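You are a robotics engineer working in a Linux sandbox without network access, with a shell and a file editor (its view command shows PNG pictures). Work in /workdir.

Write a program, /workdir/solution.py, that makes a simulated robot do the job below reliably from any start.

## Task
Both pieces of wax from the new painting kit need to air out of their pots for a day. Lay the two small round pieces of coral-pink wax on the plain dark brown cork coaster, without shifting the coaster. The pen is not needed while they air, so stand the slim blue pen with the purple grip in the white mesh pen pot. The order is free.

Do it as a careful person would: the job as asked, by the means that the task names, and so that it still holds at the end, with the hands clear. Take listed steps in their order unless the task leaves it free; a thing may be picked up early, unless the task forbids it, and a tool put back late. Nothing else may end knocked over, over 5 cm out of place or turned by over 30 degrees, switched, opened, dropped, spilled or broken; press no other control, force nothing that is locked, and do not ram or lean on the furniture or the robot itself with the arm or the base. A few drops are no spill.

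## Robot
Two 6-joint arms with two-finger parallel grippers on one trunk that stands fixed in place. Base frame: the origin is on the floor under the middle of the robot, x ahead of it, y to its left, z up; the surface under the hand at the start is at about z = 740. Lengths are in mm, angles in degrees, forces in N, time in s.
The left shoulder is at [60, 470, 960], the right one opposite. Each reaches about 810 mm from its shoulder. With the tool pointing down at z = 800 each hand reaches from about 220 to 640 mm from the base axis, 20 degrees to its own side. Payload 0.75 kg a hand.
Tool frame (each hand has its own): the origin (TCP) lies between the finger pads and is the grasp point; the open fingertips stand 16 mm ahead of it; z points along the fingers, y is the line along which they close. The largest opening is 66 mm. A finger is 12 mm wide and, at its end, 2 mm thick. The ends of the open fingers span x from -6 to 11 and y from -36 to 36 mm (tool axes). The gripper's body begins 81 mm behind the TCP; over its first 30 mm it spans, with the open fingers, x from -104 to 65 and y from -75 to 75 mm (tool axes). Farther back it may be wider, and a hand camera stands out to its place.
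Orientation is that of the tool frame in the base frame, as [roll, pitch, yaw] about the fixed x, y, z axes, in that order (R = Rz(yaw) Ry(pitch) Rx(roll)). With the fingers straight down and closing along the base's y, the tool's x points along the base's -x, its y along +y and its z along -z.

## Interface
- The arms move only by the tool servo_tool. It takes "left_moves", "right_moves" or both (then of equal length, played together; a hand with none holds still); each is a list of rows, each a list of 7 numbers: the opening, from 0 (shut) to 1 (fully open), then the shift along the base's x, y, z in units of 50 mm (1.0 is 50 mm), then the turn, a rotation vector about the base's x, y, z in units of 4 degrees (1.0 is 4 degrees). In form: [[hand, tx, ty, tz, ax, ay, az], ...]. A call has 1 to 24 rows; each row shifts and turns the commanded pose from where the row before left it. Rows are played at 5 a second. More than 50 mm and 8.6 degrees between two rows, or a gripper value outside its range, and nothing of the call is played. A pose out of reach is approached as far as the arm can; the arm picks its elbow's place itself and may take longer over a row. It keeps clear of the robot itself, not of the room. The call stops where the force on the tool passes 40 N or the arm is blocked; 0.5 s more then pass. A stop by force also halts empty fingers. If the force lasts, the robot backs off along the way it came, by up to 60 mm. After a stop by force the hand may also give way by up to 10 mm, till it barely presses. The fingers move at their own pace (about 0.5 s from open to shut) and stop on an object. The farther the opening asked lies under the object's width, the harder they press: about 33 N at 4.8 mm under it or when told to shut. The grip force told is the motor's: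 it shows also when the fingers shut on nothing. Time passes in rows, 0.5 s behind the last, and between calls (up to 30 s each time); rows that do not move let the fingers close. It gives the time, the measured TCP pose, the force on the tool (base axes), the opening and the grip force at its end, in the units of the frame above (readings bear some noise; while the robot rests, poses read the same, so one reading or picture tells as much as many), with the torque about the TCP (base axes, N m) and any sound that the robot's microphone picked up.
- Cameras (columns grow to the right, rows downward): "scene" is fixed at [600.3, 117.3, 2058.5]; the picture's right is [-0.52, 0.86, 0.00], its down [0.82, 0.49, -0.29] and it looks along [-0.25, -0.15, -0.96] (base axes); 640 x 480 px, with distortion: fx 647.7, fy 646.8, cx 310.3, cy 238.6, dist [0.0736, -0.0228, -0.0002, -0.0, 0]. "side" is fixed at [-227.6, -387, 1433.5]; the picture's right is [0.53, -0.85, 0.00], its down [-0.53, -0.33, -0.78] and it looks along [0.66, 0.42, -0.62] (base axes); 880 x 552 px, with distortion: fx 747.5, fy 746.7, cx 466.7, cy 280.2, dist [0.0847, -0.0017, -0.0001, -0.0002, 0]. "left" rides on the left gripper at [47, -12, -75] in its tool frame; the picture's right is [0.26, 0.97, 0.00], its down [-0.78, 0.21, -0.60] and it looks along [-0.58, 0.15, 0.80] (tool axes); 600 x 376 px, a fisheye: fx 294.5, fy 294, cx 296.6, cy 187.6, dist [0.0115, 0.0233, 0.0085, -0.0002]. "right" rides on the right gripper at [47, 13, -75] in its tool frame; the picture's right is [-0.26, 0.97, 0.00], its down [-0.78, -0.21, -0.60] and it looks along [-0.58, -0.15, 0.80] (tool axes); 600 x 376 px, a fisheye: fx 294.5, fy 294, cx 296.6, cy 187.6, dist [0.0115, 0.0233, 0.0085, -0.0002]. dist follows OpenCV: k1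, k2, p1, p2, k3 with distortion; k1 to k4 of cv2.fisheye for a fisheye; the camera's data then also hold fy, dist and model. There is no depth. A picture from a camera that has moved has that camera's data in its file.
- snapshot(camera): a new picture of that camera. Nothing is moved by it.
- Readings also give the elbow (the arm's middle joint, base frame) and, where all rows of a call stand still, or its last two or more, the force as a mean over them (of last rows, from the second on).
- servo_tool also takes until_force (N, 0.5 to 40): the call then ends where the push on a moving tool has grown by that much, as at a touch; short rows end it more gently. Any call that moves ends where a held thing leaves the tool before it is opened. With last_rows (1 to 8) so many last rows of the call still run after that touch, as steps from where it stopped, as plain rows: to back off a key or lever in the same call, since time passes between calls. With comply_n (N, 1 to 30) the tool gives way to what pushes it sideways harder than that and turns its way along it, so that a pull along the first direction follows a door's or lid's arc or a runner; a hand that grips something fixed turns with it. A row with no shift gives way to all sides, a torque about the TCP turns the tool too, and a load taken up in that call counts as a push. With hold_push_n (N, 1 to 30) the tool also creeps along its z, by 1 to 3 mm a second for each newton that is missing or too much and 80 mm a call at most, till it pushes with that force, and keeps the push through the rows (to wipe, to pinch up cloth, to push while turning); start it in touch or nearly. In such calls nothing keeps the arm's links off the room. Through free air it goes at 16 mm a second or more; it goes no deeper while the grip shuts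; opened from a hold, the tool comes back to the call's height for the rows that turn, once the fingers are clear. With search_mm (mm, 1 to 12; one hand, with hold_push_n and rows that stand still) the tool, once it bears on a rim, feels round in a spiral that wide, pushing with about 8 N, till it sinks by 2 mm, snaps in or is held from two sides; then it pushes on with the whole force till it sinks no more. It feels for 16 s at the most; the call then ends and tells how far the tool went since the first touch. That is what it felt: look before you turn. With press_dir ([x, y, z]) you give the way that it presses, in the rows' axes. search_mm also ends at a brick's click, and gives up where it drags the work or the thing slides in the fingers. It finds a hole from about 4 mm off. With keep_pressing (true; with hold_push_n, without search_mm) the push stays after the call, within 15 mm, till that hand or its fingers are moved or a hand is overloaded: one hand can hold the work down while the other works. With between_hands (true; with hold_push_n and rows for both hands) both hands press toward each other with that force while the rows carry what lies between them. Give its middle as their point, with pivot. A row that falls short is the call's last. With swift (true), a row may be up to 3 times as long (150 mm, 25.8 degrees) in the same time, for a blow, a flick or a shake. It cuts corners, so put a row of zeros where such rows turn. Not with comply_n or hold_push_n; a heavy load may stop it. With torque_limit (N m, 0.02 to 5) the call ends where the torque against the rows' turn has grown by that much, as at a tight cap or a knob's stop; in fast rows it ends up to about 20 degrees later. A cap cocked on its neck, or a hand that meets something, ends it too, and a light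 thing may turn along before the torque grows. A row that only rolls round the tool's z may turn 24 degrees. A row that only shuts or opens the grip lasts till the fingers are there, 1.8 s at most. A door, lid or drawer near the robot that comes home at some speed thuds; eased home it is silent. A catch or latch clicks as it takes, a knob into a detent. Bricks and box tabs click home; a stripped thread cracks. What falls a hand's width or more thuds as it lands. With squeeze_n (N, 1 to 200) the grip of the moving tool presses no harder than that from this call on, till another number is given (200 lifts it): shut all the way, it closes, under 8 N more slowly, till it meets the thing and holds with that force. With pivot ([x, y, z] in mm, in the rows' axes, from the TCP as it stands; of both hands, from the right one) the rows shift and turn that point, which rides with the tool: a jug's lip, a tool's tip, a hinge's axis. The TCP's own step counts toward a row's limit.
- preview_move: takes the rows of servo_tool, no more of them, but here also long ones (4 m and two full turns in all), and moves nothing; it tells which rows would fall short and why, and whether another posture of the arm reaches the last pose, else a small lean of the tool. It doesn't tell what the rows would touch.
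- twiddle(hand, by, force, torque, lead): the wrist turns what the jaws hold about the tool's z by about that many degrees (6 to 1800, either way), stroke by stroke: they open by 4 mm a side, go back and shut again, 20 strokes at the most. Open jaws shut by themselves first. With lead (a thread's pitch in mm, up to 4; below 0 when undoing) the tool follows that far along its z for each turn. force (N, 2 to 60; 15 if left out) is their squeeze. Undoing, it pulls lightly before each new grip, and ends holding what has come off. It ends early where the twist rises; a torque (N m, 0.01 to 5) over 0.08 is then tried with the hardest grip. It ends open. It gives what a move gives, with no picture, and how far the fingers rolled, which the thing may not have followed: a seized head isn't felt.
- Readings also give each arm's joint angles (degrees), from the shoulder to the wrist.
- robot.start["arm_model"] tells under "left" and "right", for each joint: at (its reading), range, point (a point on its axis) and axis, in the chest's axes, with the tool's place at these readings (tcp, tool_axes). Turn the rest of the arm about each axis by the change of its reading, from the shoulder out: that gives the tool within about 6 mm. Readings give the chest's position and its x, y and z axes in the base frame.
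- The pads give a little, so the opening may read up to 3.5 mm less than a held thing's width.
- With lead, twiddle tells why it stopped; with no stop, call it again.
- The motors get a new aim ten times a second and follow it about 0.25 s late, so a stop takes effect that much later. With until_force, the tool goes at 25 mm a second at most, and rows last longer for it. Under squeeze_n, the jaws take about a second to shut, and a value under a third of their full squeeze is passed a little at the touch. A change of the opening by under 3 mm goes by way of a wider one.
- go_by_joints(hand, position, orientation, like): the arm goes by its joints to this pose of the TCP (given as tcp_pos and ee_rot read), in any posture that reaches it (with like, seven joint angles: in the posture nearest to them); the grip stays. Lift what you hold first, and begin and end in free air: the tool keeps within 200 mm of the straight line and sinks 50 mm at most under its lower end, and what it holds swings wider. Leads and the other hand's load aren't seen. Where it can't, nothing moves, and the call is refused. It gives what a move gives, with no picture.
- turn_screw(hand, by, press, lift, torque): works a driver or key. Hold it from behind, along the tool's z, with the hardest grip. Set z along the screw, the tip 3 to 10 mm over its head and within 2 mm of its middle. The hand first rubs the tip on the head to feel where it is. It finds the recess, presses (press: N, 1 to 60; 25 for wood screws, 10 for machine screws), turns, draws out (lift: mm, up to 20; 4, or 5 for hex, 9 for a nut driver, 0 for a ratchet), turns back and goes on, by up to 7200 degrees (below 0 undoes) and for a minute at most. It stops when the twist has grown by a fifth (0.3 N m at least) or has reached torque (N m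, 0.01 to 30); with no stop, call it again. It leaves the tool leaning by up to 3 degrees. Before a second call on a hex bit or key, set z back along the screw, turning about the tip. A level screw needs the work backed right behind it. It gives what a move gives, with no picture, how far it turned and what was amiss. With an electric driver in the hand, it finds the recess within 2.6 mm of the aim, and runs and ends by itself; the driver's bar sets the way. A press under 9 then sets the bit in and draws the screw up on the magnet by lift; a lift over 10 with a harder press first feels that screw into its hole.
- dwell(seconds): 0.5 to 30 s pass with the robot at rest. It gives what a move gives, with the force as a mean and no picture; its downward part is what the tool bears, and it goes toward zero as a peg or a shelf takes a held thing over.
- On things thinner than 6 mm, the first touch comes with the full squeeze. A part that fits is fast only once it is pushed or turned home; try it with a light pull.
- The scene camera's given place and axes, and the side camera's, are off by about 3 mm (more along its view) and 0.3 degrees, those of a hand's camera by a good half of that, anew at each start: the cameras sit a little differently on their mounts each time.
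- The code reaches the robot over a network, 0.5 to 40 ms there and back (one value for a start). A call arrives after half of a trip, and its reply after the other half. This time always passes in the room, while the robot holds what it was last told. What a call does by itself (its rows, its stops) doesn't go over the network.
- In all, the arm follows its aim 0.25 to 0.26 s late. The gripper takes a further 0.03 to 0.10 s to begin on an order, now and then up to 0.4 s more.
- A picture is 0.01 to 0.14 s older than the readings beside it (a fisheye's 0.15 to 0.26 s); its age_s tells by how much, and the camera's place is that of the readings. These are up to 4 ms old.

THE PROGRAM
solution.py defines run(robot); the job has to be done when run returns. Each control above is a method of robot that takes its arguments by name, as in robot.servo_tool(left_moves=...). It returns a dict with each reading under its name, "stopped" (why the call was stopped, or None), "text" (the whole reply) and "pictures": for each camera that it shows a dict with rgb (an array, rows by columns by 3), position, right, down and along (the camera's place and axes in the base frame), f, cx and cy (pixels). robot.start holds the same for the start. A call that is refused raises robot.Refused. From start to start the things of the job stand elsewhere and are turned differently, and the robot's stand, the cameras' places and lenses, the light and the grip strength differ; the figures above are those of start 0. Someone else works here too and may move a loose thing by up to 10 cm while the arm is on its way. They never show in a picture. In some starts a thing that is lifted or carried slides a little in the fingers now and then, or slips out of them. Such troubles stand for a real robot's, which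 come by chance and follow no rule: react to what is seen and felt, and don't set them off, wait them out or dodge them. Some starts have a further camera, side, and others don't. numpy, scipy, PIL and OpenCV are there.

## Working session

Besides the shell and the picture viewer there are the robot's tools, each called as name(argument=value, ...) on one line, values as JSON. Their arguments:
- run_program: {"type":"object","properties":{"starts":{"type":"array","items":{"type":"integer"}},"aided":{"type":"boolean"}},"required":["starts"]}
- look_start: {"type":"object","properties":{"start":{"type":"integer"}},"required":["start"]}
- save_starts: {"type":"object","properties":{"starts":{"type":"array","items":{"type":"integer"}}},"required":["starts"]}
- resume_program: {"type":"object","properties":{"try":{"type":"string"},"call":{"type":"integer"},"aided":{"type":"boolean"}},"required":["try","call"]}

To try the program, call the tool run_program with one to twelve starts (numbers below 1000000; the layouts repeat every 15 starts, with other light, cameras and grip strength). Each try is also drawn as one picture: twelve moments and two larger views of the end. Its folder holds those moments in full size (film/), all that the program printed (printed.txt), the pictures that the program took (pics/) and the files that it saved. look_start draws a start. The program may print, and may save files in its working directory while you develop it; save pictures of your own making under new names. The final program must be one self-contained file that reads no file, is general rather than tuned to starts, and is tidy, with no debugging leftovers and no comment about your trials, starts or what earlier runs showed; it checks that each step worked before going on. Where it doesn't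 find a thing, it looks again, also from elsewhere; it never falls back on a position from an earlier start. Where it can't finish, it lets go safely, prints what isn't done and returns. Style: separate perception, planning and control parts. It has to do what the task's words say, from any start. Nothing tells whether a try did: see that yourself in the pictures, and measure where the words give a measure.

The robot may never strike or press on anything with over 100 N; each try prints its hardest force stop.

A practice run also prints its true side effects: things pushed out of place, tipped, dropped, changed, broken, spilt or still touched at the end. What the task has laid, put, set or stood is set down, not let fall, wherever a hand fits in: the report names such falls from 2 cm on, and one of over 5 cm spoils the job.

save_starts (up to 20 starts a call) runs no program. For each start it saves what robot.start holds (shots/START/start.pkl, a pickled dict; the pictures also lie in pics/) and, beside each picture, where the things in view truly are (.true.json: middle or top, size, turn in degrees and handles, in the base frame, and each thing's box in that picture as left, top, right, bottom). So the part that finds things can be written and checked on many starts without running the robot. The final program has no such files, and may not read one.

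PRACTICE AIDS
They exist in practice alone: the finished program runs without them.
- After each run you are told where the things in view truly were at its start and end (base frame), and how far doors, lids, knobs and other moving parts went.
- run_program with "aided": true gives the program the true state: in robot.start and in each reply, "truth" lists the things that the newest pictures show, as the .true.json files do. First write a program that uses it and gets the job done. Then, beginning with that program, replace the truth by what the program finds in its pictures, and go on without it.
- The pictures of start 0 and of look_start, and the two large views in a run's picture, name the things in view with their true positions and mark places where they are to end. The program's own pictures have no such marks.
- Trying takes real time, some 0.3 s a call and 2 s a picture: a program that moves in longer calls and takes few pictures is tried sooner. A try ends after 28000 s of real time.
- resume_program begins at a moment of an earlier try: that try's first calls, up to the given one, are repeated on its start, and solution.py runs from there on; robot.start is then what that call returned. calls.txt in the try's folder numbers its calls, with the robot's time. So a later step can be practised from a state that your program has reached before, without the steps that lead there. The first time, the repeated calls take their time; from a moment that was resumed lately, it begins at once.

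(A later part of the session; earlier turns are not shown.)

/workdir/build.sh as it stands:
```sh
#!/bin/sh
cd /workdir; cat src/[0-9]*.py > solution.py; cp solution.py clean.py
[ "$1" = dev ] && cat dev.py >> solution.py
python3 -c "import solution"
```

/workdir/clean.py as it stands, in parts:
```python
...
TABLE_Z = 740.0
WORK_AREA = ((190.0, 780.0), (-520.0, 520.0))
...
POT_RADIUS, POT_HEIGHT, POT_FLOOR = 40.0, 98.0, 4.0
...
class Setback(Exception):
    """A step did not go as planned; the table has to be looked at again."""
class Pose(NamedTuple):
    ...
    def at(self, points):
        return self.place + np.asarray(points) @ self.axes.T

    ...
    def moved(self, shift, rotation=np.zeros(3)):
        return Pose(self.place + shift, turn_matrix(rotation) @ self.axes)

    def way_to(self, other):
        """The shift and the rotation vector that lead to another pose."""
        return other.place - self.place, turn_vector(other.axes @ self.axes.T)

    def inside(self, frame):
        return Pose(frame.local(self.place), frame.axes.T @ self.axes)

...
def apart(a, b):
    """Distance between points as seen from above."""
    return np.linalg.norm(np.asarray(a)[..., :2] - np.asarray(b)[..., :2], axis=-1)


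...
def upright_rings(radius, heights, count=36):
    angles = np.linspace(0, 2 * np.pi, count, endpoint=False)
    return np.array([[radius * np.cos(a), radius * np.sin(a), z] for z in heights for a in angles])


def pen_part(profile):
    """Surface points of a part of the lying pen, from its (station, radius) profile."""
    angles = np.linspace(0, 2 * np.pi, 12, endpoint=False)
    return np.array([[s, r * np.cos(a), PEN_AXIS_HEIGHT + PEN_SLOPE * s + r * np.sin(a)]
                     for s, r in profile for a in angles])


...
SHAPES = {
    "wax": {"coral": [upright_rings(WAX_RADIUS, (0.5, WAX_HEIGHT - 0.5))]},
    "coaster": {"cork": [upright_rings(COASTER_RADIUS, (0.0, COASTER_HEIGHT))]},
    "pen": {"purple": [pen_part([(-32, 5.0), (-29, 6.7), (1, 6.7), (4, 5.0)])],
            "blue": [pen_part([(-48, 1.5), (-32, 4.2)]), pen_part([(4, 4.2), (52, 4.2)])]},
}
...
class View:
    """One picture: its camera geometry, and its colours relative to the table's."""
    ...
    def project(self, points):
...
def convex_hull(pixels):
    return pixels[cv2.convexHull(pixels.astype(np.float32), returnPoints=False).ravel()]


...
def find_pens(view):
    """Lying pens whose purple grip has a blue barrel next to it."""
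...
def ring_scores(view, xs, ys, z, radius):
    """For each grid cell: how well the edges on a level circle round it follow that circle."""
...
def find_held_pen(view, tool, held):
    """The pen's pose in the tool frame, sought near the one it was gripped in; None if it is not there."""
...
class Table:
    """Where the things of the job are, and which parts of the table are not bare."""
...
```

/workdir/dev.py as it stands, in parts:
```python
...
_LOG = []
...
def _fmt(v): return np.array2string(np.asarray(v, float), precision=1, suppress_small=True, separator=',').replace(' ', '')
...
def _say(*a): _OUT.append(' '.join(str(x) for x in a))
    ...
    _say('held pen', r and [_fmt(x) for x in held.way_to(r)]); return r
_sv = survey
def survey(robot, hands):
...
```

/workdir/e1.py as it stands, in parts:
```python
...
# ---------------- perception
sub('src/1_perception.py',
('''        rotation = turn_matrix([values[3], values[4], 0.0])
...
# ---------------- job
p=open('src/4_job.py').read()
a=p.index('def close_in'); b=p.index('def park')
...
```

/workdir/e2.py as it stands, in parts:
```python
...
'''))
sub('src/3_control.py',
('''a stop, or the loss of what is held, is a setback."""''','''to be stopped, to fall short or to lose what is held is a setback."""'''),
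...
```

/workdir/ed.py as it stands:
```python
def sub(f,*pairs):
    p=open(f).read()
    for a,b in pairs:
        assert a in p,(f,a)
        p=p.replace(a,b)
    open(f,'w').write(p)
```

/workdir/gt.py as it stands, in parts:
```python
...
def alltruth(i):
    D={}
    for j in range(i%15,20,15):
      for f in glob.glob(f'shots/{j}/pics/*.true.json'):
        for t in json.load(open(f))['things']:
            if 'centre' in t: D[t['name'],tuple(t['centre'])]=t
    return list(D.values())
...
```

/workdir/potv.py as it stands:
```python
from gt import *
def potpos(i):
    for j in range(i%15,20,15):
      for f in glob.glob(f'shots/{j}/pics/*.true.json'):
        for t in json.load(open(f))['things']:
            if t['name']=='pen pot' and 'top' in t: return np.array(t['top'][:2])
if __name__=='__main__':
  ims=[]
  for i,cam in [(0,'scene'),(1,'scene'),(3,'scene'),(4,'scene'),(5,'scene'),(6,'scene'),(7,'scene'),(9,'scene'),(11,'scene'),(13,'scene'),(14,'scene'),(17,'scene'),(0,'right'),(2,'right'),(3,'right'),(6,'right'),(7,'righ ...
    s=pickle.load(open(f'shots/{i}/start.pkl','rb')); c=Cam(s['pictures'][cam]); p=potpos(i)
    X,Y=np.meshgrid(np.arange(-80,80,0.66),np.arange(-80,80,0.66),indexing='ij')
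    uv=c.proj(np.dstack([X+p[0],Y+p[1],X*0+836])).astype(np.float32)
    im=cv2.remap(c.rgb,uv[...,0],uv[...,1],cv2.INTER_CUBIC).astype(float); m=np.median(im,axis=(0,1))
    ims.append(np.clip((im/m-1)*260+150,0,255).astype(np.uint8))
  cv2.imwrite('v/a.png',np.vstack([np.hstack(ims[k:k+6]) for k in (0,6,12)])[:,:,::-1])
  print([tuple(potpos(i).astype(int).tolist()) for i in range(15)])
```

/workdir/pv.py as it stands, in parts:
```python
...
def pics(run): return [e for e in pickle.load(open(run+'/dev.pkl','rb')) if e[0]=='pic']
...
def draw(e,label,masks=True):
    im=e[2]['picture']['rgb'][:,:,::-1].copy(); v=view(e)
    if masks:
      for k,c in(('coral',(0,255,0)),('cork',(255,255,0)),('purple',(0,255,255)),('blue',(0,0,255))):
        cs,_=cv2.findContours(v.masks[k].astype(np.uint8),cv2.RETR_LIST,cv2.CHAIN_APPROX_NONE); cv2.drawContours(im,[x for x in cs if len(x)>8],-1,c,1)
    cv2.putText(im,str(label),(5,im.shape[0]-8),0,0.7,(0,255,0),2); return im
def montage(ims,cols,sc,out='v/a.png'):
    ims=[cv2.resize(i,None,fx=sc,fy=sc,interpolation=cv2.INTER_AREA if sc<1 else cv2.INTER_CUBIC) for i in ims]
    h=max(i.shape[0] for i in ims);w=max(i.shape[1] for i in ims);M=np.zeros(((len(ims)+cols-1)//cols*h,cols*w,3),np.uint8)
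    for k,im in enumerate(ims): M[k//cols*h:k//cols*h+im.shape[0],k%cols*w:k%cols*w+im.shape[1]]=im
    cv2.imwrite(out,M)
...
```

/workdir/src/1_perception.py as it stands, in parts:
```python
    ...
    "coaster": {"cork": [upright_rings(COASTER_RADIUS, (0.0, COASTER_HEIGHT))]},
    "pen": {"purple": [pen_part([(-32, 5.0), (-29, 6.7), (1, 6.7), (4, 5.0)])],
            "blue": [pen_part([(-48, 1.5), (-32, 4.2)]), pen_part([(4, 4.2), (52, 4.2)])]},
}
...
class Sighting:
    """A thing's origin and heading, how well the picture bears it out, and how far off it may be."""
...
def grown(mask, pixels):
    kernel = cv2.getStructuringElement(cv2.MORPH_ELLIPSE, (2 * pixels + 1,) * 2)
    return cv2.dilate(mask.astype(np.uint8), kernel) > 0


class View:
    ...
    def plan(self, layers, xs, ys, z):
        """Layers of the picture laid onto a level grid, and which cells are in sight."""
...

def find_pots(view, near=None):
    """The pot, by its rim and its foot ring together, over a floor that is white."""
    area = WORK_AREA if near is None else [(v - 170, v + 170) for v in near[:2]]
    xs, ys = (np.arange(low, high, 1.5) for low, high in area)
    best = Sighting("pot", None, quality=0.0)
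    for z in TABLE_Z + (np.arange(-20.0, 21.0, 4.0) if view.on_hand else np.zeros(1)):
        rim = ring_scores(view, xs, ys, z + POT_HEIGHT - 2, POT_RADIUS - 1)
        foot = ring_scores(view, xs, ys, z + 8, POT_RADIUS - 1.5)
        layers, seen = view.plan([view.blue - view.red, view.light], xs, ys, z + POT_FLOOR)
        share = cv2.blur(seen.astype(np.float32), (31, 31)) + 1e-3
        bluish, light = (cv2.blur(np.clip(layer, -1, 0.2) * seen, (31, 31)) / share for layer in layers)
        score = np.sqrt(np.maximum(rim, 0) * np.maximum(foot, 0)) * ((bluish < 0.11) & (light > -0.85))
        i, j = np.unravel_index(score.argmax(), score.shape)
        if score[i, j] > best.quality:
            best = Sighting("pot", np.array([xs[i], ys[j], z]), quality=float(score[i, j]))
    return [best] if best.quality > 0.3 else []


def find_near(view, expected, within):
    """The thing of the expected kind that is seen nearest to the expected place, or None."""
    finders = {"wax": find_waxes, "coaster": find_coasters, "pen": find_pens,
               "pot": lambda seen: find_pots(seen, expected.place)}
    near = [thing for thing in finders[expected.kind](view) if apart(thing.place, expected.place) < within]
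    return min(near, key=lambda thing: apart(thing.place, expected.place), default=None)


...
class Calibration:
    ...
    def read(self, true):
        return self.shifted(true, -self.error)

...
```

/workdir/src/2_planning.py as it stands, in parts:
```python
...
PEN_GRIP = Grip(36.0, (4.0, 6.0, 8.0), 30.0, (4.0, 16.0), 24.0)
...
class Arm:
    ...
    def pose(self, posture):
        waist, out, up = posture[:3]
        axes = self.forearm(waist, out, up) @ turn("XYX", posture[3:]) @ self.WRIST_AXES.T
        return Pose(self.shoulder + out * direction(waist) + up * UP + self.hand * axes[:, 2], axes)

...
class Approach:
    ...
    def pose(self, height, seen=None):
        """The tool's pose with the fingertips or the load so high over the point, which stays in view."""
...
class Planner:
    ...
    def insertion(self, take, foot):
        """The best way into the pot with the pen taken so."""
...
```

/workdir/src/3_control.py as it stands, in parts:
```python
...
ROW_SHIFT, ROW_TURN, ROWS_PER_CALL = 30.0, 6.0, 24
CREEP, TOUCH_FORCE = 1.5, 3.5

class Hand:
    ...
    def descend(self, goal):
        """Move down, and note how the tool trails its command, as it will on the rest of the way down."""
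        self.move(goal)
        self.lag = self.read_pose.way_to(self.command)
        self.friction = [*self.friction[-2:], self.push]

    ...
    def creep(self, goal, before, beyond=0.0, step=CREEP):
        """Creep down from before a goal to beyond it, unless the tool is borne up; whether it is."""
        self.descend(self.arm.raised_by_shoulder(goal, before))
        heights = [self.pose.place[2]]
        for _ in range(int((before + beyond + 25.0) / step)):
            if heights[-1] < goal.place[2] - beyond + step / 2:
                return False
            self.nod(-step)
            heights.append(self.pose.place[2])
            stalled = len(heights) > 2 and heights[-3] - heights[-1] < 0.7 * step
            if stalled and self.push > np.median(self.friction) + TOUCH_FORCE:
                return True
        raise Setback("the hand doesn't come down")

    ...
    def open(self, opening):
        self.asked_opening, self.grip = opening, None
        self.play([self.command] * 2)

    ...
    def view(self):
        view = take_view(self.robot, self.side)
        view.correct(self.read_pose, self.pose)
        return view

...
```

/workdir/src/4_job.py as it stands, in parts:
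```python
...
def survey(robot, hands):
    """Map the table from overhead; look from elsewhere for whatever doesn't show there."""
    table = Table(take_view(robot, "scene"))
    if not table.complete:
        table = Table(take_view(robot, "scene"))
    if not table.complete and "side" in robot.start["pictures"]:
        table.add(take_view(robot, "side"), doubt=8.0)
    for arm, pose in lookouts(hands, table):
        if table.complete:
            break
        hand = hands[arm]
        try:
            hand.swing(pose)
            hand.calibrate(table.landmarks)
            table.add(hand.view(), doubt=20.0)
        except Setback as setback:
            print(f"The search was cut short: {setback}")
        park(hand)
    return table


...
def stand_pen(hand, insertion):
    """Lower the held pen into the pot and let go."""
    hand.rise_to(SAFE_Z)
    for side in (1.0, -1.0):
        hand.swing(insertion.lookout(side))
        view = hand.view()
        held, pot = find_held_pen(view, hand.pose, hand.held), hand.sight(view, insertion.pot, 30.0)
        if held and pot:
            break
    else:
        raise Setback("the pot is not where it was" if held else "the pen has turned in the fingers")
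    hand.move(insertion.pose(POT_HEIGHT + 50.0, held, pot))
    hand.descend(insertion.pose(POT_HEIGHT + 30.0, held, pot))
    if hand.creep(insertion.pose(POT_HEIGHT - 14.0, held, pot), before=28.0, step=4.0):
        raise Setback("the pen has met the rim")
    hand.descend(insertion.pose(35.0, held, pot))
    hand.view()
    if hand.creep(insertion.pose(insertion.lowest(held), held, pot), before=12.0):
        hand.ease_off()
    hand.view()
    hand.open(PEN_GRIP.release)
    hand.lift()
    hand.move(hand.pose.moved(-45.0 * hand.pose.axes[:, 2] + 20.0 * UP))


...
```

View /workdir/v/a.png

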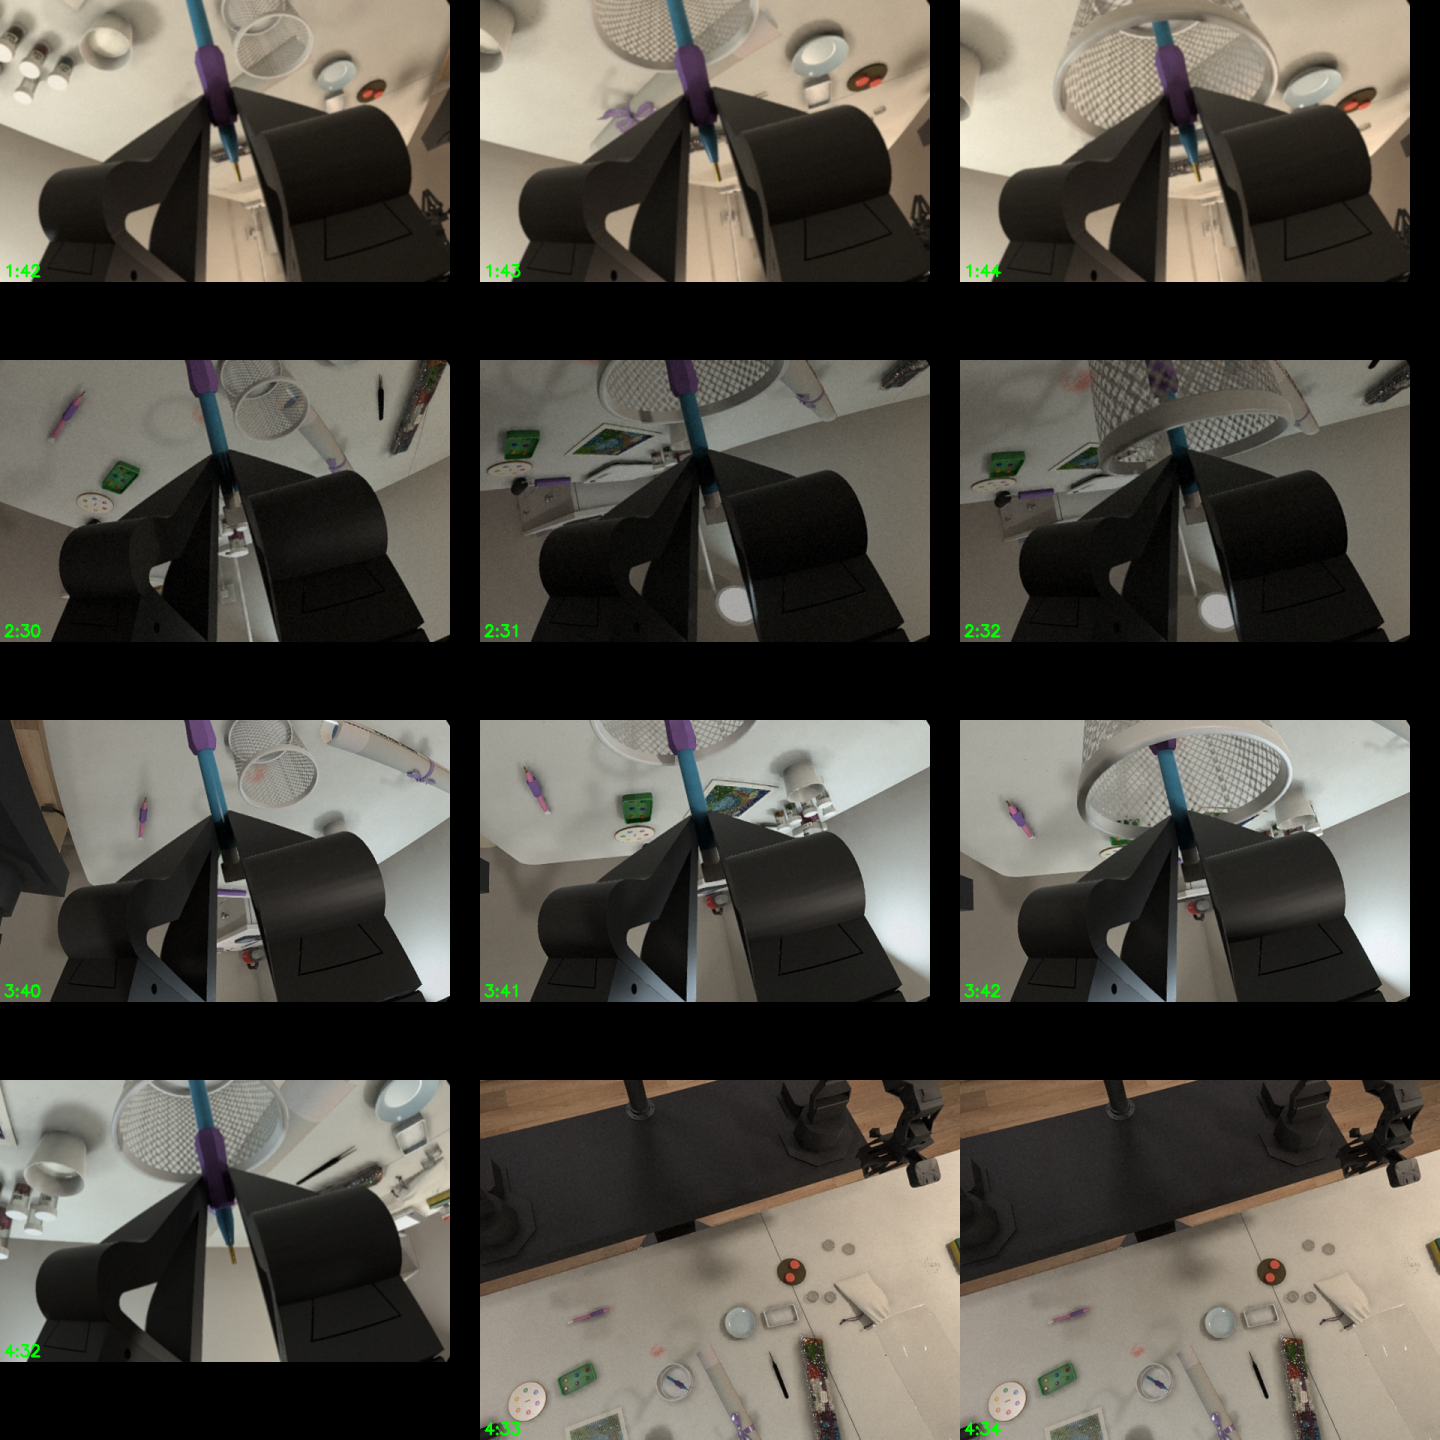

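```bash
cd /workdir && cat > rimt.py <<'E'
import sys,pv,numpy as np,cv2,clean as S
np.set_printoptions(precision=1,suppress=True)
def scan(v,p,r=39,dz=96,span=24):
    xs,ys=(np.arange(c-90,c+90,1.0) for c in p[:2]); out=[]
    for z in np.arange(-span,span+1,2.):
        s=S.ring_scores(v,xs,ys,p[2]+dz+z,r); i,j=np.unravel_index(s.argmax(),s.shape); out.append((s[i,j],xs[i]-p[0],ys[j]-p[1],z))
    return np.array(out)
ims=[]
for r in sys.argv[1:]:
    P=pv.pics('runs/'+r); k0=max(k for k,e in enumerate(P) if 'held' in e[2])
    pot=S.Table(pv.view([e for e in P[:k0] if e[1]=='scene'][-1])).pot
    for k in(k0,k0+1,k0+2):
        v=pv.view(P[k]); o=scan(v,pot.place); b=o[o[:,0].argmax()]
        print(r,k,'best %.2f'%b[0],b[1:],'cam',v.position-pot.place,'profile',(o[::2,0]*100).round().astype(int))
        im=pv.draw(P[k],k,False)
        for zz in(98,90):
          for q in v.project(pot.place+b[1:]+S.upright_rings(40,(zz,),60)): cv2.circle(im,tuple(int(x) for x in q),1,(0,0,255),-1)
        ims.append(im[:200,100:500])
pv.montage(ims,3,1.1)
E
python3 rimt.py 007_start1 007_start2 007_start3 007_start4
```

```text
007_start1 42 best 0.75 [ 3. -2.  2.] cam [  -8.3 -151.1  268.4] profile [50 52 54 60 66 71 74 75 69 59 49 41 38]
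007_start1 43 best 0.56 [4. 1. 0.] cam [-36.3 -52.3 188.8] profile [35 35 37 42 47 52 56 54 44 36 35 36 32]
007_start1 44 best 0.41 [-2. -4.  2.] cam [-36.6 -58.6 141.4] profile [34 32 31 34 31 32 40 33 37 33 34 37 30]
007_start2 30 best 0.78 [3. 4. 4.] cam [-155.2   14.4  275.8] profile [44 48 51 53 58 64 73 78 76 68 58 46 39]
007_start2 31 best 0.68 [0. 5. 4.] cam [-80.7  40.8 151.3] profile [37 39 52 53 54 56 51 68 48 40 38 47 39]
007_start2 32 best 0.52 [10.  6.  2.] cam [-86.9  40.9 122.7] profile [41 46 41 41 32 37 47 44 37 36 32 32 36]
007_start3 40 best 0.74 [-1.  0.  6.] cam [-117.4  108.6  253.8] profile [38 40 44 48 56 58 69 74 72 58 45 36 32]
007_start3 41 best 0.46 [ 6. -1.  2.] cam [-31.2  69.3 181.7] profile [27 29 31 32 36 41 44 46 41 33 25 22 20]
007_start3 42 best 0.53 [1. 8. 8.] cam [-36.1  75.2 135.9] profile [34 35 33 30 32 35 42 33 53 33 27 26 26]
007_start4 30 best 0.61 [ 6. -8.  4.] cam [ -65.7 -136.8  252. ] profile [37 40 46 52 58 61 58 61 60 58 57 56 53]
007_start4 31 best 0.68 [  7. -10.   8.] cam [-57.2 -48.4 191.8] profile [37 33 31 33 40 46 54 64 68 63 50 43 37]
007_start4 32 best 0.60 [  5. -13.  10.] cam [-56.9 -56.1 174.1] profile [37 46 47 42 36 33 36 43 59 52 40 40 31]
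```

View /workdir/v/a.png

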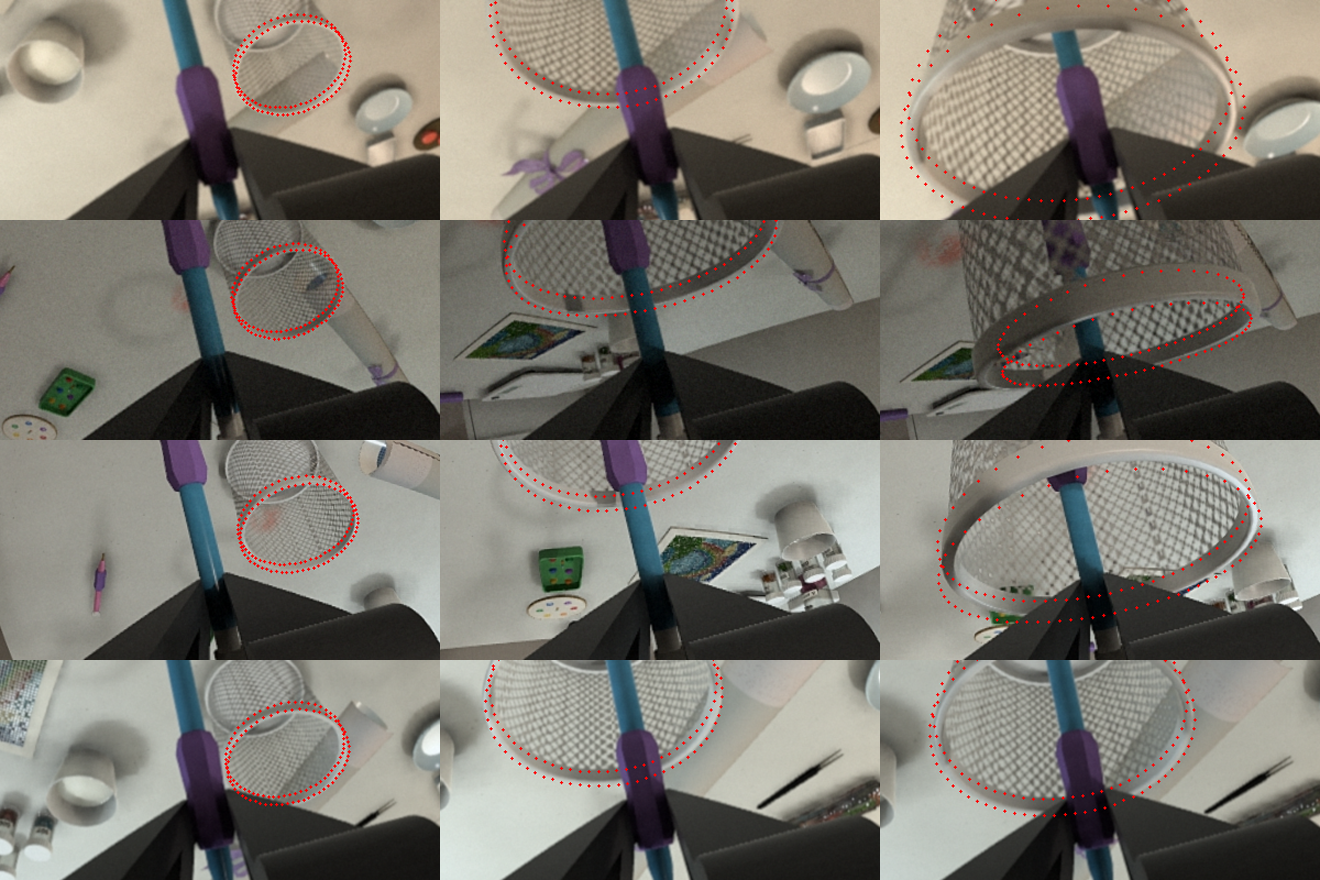

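```bash
cd /workdir && cat > heldt.py <<'E'
import sys,pv,numpy as np,cv2,clean as S
np.set_printoptions(precision=1,suppress=True)
ims=[]
for r in sys.argv[1:]:
    P=pv.pics('runs/'+r); k0=max(k for k,e in enumerate(P) if 'held' in e[2]); e=P[k0]
    v=pv.view(e); tool=S.Pose(*e[2]['true']); held=S.Pose(*e[2]['held']); f=S.find_held_pen(v,tool,held)
    print(r,f and held.way_to(f),f and [f.at([s,0,6])-held.at([s,0,6]) for s in(-57,68)])
    for k in(k0-1,k0):
        im=cv2.resize(pv.draw(P[k],k,k==k0)[:260,220:380],None,fx=2,fy=2,interpolation=cv2.INTER_CUBIC); vv=pv.view(P[k]); t=S.Pose(*P[k][2]['true'])
        for pose,c in((held,(0,255,0)),(f,(255,0,255))) if k==k0 and f else ((held,(0,255,0)),):
            for parts in S.SHAPES['pen'].values():
                for part in parts: cv2.polylines(im,[((S.convex_hull(vv.project(t.at(pose.at(part))))-[220,0]+0.25)*2).round().astype(np.int32)],True,c,1)
        ims.append(im)
pv.montage(ims,4,1)
E
python3 heldt.py 007_start1 007_start2 007_start3 007_start4
```

```text
007_start1 (array([-0.9, -1.6,  2.6]), array([ 1.3, -8.8, -2.2])) [array([ 4.8,  0.9, -4.1]), array([-6.1, -4.6, 11.7])]
007_start2 (array([-0.4,  1.8,  3.9]), array([-0.4,  4.4,  1. ])) [array([ 0.8,  2.9, -0.3]), array([-2.8,  0.5,  8.6])]
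007_start3 (array([1.4, 1.6, 7. ]), array([-0.1,  2. ,  0.1])) [array([2.2, 1.7, 5.2]), array([0.1, 1.5, 9. ])]
007_start4 (array([-1.7, -1.2,  2.3]), array([-0. , -6.9,  0. ])) [array([ 2.7, -1.3, -3. ]), array([-5.6, -1.2,  9.6])]
```

View /workdir/v/a.png

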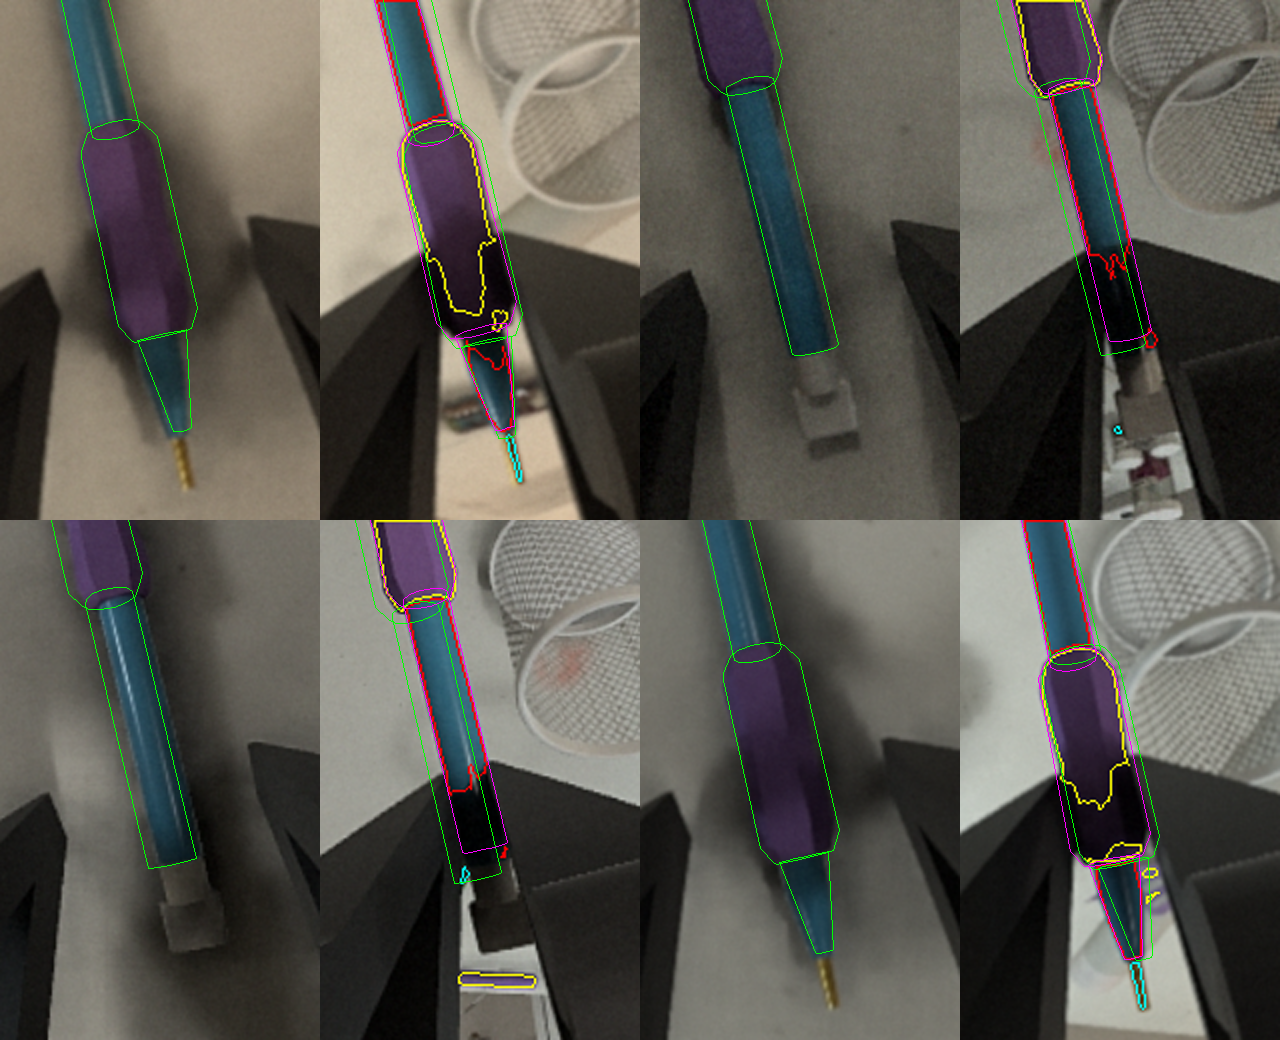

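```bash
cd /workdir && cat > radt.py <<'E'
import sys,pv,numpy as np,clean as S
np.set_printoptions(precision=1,suppress=True,linewidth=200)
D=[]
for r in ['007_start1','007_start2','007_start3','007_start4','006_start1','006_start2','006_start3','006_start4','005_start0']:
    P=pv.pics('runs/'+r); k0=max(k for k,e in enumerate(P) if 'held' in e[2]); D.append((pv.view(P[k0-1]),S.Pose(*P[k0-1][2]['true']),pv.view(P[k0]),S.Pose(*P[k0][2]['true'])))
for rb,rg in((4.2,6.7),(3.8,6.7),(3.8,6.4),(3.6,6.4),(3.9,6.5)):
    S.SHAPES['pen']={"purple":[S.pen_part([(-32,5.0),(-29,rg),(1,rg),(4,5.0)])],"blue":[S.pen_part([(-48,1.5),(-32,rb)]),S.pen_part([(4,rb),(52,rb)])]}
    o=[]
    for v0,t0,v1,t1 in D:
        p=S.find_pens(v0)[0]; h=p.pose.inside(t0); h=h.moved(0.,np.degrees(np.cross(h.axes[:,0],h.axes[:,0]*[1,0,1]))); h=h.moved([0,-h.place[1],0])
        f=S.find_held_pen(v1,t1,h); d,w=h.way_to(f); o.append((p.quality,p.place[2]-740,w[1],(f.at([0,0,6])-h.at([0,0,6]))[2]))
    o=np.array(o); print(rb,rg,'q %.2f'%o[:,0].mean(),'z',o[:,1],'pitch',o[:,2],'dz',o[:,3])
E
python3 radt.py
```

```text
4.2 6.7 q 0.63 z [2.2 1.9 4.  2.1 1.9 0.8 1.  2.8 1.2] pitch [-8.8  4.3  2.1 -7.   0.9  3.8 -6.5  0.6 -4.6] dz [3.1 3.8 6.9 2.7 1.7 4.1 4.9 1.8 0.5]
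3.8 6.7 q 0.64 z [1.3 2.9 4.8 1.3 0.9 3.1 0.  3.3 0.2] pitch [-5.3 -2.1 -5.7 -3.6  3.  -4.4 -4.8 -5.3 -0.8] dz [ 2.3  3.7  7.6  2.   1.1  5.6  3.6  2.8 -1.4]
3.8 6.4 q 0.65 z [1.7 3.1 5.6 1.6 1.6 3.3 0.3 3.6 0.8] pitch [-5.1  2.3  1.  -2.9  2.1  1.  -3.3  0.5 -0.5] dz [ 2.4  0.2  3.6  2.   1.2  0.8  2.8  1.2 -1.5]
3.6 6.4 q 0.66 z [ 1.2  3.8  5.8  1.2  1.1  3.8 -0.1  3.8  0.2] pitch [-3.  -0.8 -4.2 -2.4  3.2 -2.1 -2.5 -2.6  1.6] dz [ 1.8  1.4  4.3  1.8  1.   1.6  2.4  2.2 -2.5]
3.9 6.5 q 0.65 z [1.8 2.8 5.1 1.7 1.6 2.9 0.4 3.4 0.8] pitch [-6.3  2.2 -0.2 -4.   1.9  1.3 -4.2 -0.  -1.7] dz [ 2.6  0.8  5.   2.2  1.2  2.1  3.4  1.4 -1.1]
```

```bash
cd /workdir && cat > e3.py <<'E'
from ed import sub
sub('src/1_perception.py',
('(-29, 6.7), (1, 6.7)','(-29, 6.35), (1, 6.35)'),
('(-32, 4.2)]), pen_part([(4, 4.2), (52, 4.2)])','(-32, 3.9)]), pen_part([(4, 3.7), (52, 3.7)])'))
p=open('src/1_perception.py').read()
a=p.index('def find_pots'); b=p.index('def find_near')
p=p[:a]+'''def likeliest_pot(xs, ys, levels, scores):
    """The pot on the grid cell and the level where scores(level) is highest."""
    stack = np.array([scores(z) for z in levels])
    k, i, j = np.unravel_index(stack.argmax(), stack.shape)
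    return Sighting("pot", np.array([xs[i], ys[j], levels[k]]), quality=float(stack[k, i, j]))


def find_pots(view, near=None):
    """The pot, by its rim and its foot ring together, over a floor that is white."""
    area = WORK_AREA if near is None else [(v - 170, v + 170) for v in near[:2]]
    xs, ys = (np.arange(low, high, 1.5) for low, high in area)

    def scores(z):
        rim = ring_scores(view, xs, ys, z + POT_HEIGHT - 2, POT_RADIUS - 1)
        foot = ring_scores(view, xs, ys, z + 8, POT_RADIUS - 1.5)
        layers, seen = view.plan([view.blue - view.red, view.light], xs, ys, z + POT_FLOOR)
        share = cv2.blur(seen.astype(np.float32), (31, 31)) + 1e-3
        bluish, light = (cv2.blur(np.clip(layer, -1, 0.2) * seen, (31, 31)) / share for layer in layers)
        return np.sqrt(np.maximum(rim, 0) * np.maximum(foot, 0)) * ((bluish < 0.11) & (light > -0.85))

    pot = likeliest_pot(xs, ys, TABLE_Z + (np.arange(-20.0, 21.0, 4.0) if view.on_hand else np.zeros(1)), scores)
    return [pot] if pot.quality > 0.3 else []


def find_rim(view, expected):
    """The pot from close above, where only its rim shows; None unless that is about where it is expected."""
    xs, ys = (np.arange(v - 90, v + 90, 1.0) for v in expected.place[:2])
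    pot = likeliest_pot(xs, ys, expected.place[2] + np.arange(-14.0, 13.0, 2.0),
                        lambda z: ring_scores(view, xs, ys, z + POT_HEIGHT - 2, POT_RADIUS - 1))
    return pot if pot.quality > 0.33 and apart(pot.place, expected.place) < 20.0 else None


'''+p[b:]
open('src/1_perception.py','w').write(p)
sub('src/4_job.py',
('''    hand.descend(insertion.pose(35.0, held, pot))
    hand.view()
''','''    hand.descend(insertion.pose(32.0, held, pot))
    pot = find_rim(hand.view(), pot)
    if pot is None:
        raise Setback("the rim doesn't show round the pen")
'''),
('''    hand.view()
    hand.open(PEN_GRIP.release)''','''    hand.open(PEN_GRIP.release)'''))
sub('src/3_control.py',
('CREEP, TOUCH_FORCE = 1.5, 3.5','CREEP, LEAST_FRICTION, TOUCH_FORCE = 1.5, 5.0, 3.5'),
('self.push > np.median(self.friction) + TOUCH_FORCE','self.push > max(np.median(self.friction), LEAST_FRICTION) + TOUCH_FORCE'))
sub('dev.py',('_sv = survey','''_fr = find_rim
def find_rim(view, pot):
    r = _fr(view, pot); _LOG[-1][2].update(pot=pot.place)
    _say('rim', r and (_fmt(r.place - pot.place), round(r.quality, 2))); return r
_sv = survey'''))
E
python3 e3.py; ./build.sh; python3 - <<'E'
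import pv,clean as S,glob,numpy as np
for r in sorted(glob.glob('runs/00[67]_*')):
    o=[]
    for e in pv.pics(r):
        if e[1]=='scene':
            v=pv.view(e); p=S.find_pots(v); t=S.Table(v); o.append(f"{p[0].quality if p else 0:.2f}{'' if t.complete else '!'}{'p' if t.pen_in_pot else ''}")
    print(r,*o)
E
```

```text
runs/006_start1 0.55 0.55 0.55 0.55 0.52p
runs/006_start2 0.58 0.58 0.58 0.58 0.56p
runs/006_start3 0.52 0.52 0.52 0.50p 0.49p
runs/006_start4 0.49 0.51 0.54 0.52 0.00! 0.00! 0.00! 0.31! 0.31! 0.00!
runs/007_start1 0.55 0.55 0.55 0.55 0.56 0.55 0.54p
runs/007_start2 0.58 0.58 0.58 0.58 0.56p
runs/007_start3 0.52 0.52 0.52 0.52 0.52 0.49p
runs/007_start4 0.49 0.54 0.49 0.51 0.00! 0.00!
runs/007_start7 0.61 0.61 0.61 0.61 0.61 0.61 0.61 0.61 0.61 0.61 0.61
```

```bash
cd /workdir && cat > e4.py <<'E'
from ed import sub
sub('src/1_perception.py',
('''        layers, seen = view.plan([view.blue - view.red, view.light], xs, ys, z + POT_FLOOR)
        share = cv2.blur(seen.astype(np.float32), (31, 31)) + 1e-3
        bluish, light = (cv2.blur(np.clip(layer, -1, 0.2) * seen, (31, 31)) / share for layer in layers)
''','''        (*layers, pen), seen = view.plan([view.blue - view.red, view.light, pen_like], xs, ys, z + POT_FLOOR)
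        seen &= pen == 0
        share = cv2.blur(seen.astype(np.float32), (31, 31)) + 1e-3
        bluish, light = (cv2.blur(np.clip(layer, -1, 0.2) * seen, (31, 31)) / share for layer in layers)
'''),
('''    xs, ys = (np.arange(low, high, 1.5) for low, high in area)

''','''    xs, ys = (np.arange(low, high, 1.5) for low, high in area)
    pen_like = grown((view.masks["blue"] | view.masks["purple"]) & (view.light < -0.4), 2)

'''))
E
python3 e4.py; ./build.sh; cat > pott.py <<'E'
import pv,clean as S,glob,numpy as np,sys
for r in sorted(glob.glob(sys.argv[1])):
    o=[]
    for e in pv.pics(r):
        if e[1]=='scene':
            v=pv.view(e); p=S.find_pots(v); t=S.Table(v); o.append(f"{p[0].quality if p else 0:.2f}{'' if t.complete else '!'}{'p' if t.pen_in_pot else ''}")
    print(r,*o)
E
python3 pott.py 'runs/00[67]_start4'; python3 - <<'E'
import pv,clean as S,numpy as np,cv2
e=pv.pics('runs/007_start4')[33]; v=pv.view(e); c=np.array([590.5,-130,740.])
xs,ys=(np.arange(x-60,x+60,1.5) for x in c[:2])
print(S.ring_scores(v,xs,ys,836,39).max(),S.ring_scores(v,xs,ys,748,38.5).max())
(b,l),s=v.plan([v.blue-v.red,v.light],xs,ys,744.); print(np.percentile(b[25:55,25:55],[10,30,50,70,90]),np.percentile(l[25:55,25:55],[10,50,90]))
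u=v.project(c).astype(int); im=pv.draw(e,'',True)[u[1]-50:u[1]+50,u[0]-70:u[0]+70]; im2=pv.draw(e,'',False)[u[1]-50:u[1]+50,u[0]-70:u[0]+70]; pv.montage([im,im2],2,4)
E
ls shots | wc -l; sed -n 1,40p tperc.py
```

```text
runs/006_start4 0.49 0.51 0.54 0.52 0.41p 0.43p 0.42p 0.40p 0.41p 0.39!
runs/007_start4 0.49 0.54 0.49 0.51 0.43p 0.43p
0.7183553 0.5738076
[0.11065324 0.11807433 0.12661247 0.20055311 0.42131089] [-0.76960209 -0.12663747 -0.06532835]
20
import sys,pickle,time,numpy as np
import solution as S
from gt import alltruth
from potv import potpos
np.set_printoptions(precision=1,suppress=True,linewidth=200)
def report(v,i,pot=True):
    T=alltruth(i); out=[]
    for name,f,key in(('wax',S.find_waxes,'piece of pink wax'),('coa',S.find_coasters,'round cork coaster'),('pen',S.find_pens,'blue drill pen'),('pot',S.find_pots,None)):
        if name=='pot' and not pot: continue
        tr=[t for t in T if t['name']==key] if key else [dict(centre=[*potpos(i),0],yaw=0)]
        for s in (f(v,potpos(i)) if name=='pot' and v.on_hand else f(v)):
            t=min(tr,key=lambda t:S.apart(t['centre'],s.place)); e=s.place-[*t['centre'][:2],740]
            out.append(f"{name}{'!!' if np.linalg.norm(e[:2])>(45 if v.on_hand else 14) else ''}({e[0]:.0f},{e[1]:.0f},{e[2]:.0f}"+(f",{(s.heading-t['yaw']+180)%360-180:.0f}d" if name=='pen' else '')+f" q{s.quality:.2f})")
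    return ' '.join(out)
if __name__=='__main__':
  for cam in sys.argv[1].split(','):
    for i in range(int(sys.argv[2]),int(sys.argv[3])):
        s=pickle.load(open(f'shots/{i}/start.pkl','rb'))
        if cam not in s['pictures']: continue
        t=time.time(); r=report(S.View(s['pictures'][cam]),i); print(cam[:2],i,r,f'{time.time()-t:.1f}s')
```

View /workdir/v/a.png

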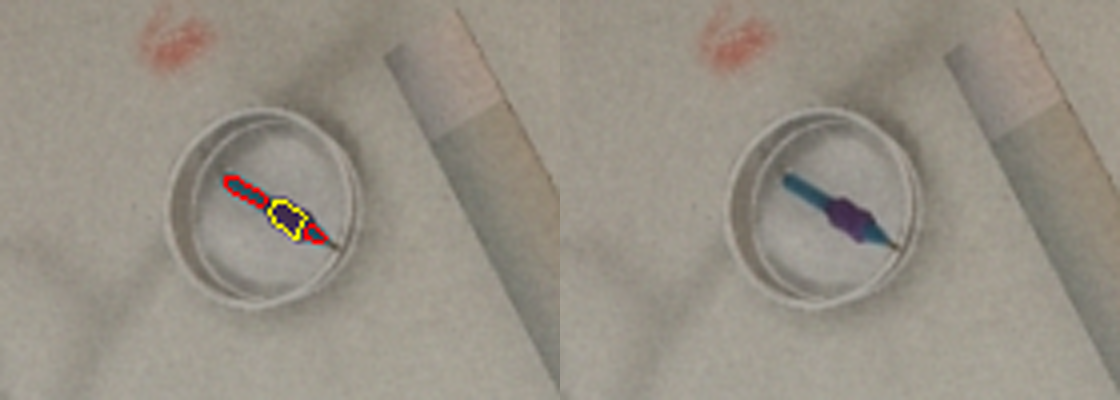

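```bash
cd /workdir && cat > dish.py <<'E'
import pickle,glob,numpy as np,cv2,clean as S,pv
from gt import alltruth
from potv import potpos
np.set_printoptions(precision=2,suppress=True,linewidth=200)
def meas(v,c):
    xs,ys=(np.arange(x-75,x+75,1.5) for x in c[:2])
    sc=np.sqrt(np.maximum(S.ring_scores(v,xs,ys,836,39),0)*np.maximum(S.ring_scores(v,xs,ys,748,38.5),0))[35:65,35:65]
    i,j=np.array(np.unravel_index(sc.argmax(),sc.shape))+35
    (b,r,l),s=v.plan([v.blue,v.red,v.light],xs,ys,744.); w=np.s_[i-15:i+16,j-15:j+16]
    return np.array([sc.max(),np.clip(b-r,-1,.2)[w].mean(),np.median((b-r)[w]),np.median(r[w]),np.median(l[w])])
for i in range(20):
    v=S.View(pickle.load(open(f'shots/{i}/start.pkl','rb'))['pictures']['scene'])
    d=[t for t in alltruth(i) if 'dish' in t['name']]
    print(i,'pot',meas(v,potpos(i)),'dish',d and meas(v,d[0]['centre']),'nadir %.0f'%S.apart(v.position,potpos(i)))
v=pv.view(pv.pics('runs/007_start4')[0]); print(meas(v,[590,-130]),meas(v,[502,72]))
E
python3 dish.py
```

```text
0 pot [ 0.42  0.05  0.06 -0.02 -0.08] dish [ 0.49  0.14  0.14 -0.08 -0.05] nadir 396
1 pot [ 0.55  0.06  0.06 -0.03 -0.14] dish [ 0.17  0.11  0.14 -0.08 -0.09] nadir 572
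2 pot [ 0.56  0.06  0.07 -0.03 -0.05] dish [ 0.37  0.15  0.16 -0.09 -0.03] nadir 318
3 pot [ 0.51  0.05  0.04 -0.01 -0.17] dish [ 0.41  0.13  0.16 -0.09 -0.11] nadir 509
4 pot [ 0.55  0.11  0.11 -0.05 -0.05] dish [ 0.45  0.15  0.16 -0.09 -0.09] nadir 97
5 pot [ 0.48  0.04  0.05 -0.01 -0.22] dish [ 0.    0.    0.01  0.02 -1.61] nadir 657
6 pot [ 0.48  0.03  0.03 -0.01 -0.13] dish [ 0.47  0.1   0.12 -0.07 -0.1 ] nadir 550
7 pot [ 0.6   0.09  0.09 -0.04 -0.03] dish [ 0.48  0.14  0.16 -0.09 -0.05] nadir 146
8 pot [ 0.65  0.06  0.06 -0.02 -0.24] dish [ 0.16  0.13  0.15 -0.09 -0.08] nadir 468
9 pot [ 0.6   0.1   0.1  -0.05 -0.02] dish [ 0.51  0.15  0.17 -0.09 -0.05] nadir 127
10 pot [ 0.47  0.09  0.09 -0.04 -0.16] dish [ 0.16  0.12  0.16 -0.09 -0.11] nadir 622
11 pot [ 0.63  0.11  0.12 -0.05 -0.05] dish [ 0.49  0.17  0.18 -0.1  -0.09] nadir 206
12 pot [ 0.46  0.04  0.04 -0.01 -1.59] dish [ 0.17  0.09  0.12 -0.07 -0.32] nadir 537
13 pot [ 0.58  0.09  0.09 -0.04 -0.08] dish [ 0.46  0.13  0.15 -0.08 -0.13] nadir 99
14 pot [ 0.56  0.08  0.08 -0.03 -0.02] dish [ 0.42  0.15  0.16 -0.09 -0.06] nadir 23
15 pot [ 0.33  0.06  0.06 -0.02 -0.23] dish [ 0.34  0.14  0.17 -0.1  -0.14] nadir 434
16 pot [ 0.64  0.05  0.06 -0.02 -0.01] dish [ 0.5   0.11  0.12 -0.07 -0.05] nadir 278
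17 pot [ 0.57  0.04  0.04 -0.01 -0.21] dish [ 0.1   0.11  0.15 -0.08 -0.1 ] nadir 535
18 pot [ 0.47  0.05  0.04 -0.01 -0.23] dish [ 0.12  0.02 -0.01  0.   -1.91] nadir 470
19 pot [ 0.56  0.03  0.03 -0.   -0.12] dish [ 0.49  0.13  0.12 -0.07 -0.29] nadir 395
[ 0.55  0.11  0.11 -0.05 -0.05] [ 0.45  0.15  0.16 -0.09 -0.11]
```

```bash
cd /workdir && cat > dish2.py <<'E'
import pickle,numpy as np,cv2,clean as S,pv
from gt import alltruth
from potv import potpos
A=[];B=[]
for i in (0,4,6,7,9,11,13,14,15,16,19):
    p=pickle.load(open(f'shots/{i}/start.pkl','rb'))['pictures']['scene']; v=S.View(p)
    d=[t for t in alltruth(i) if 'dish' in t['name']][0]['centre']
    for L,c in((A,potpos(i)),(B,d)):
        xs,ys=(np.arange(x-65,x+65,1.) for x in c[:2]); (l,b,r),_=v.plan([v.light,v.blue,v.red],xs,ys,744.)
        L.append(np.vstack([np.clip(np.stack([170+l*200]*3,-1),0,255),cv2.applyColorMap(np.clip((b-r)*1000+30,0,255).astype(np.uint8),cv2.COLORMAP_JET)]).astype(np.uint8))
pv.montage(A+B,11,1)
E
python3 dish2.py
```

```text
(no output)
```

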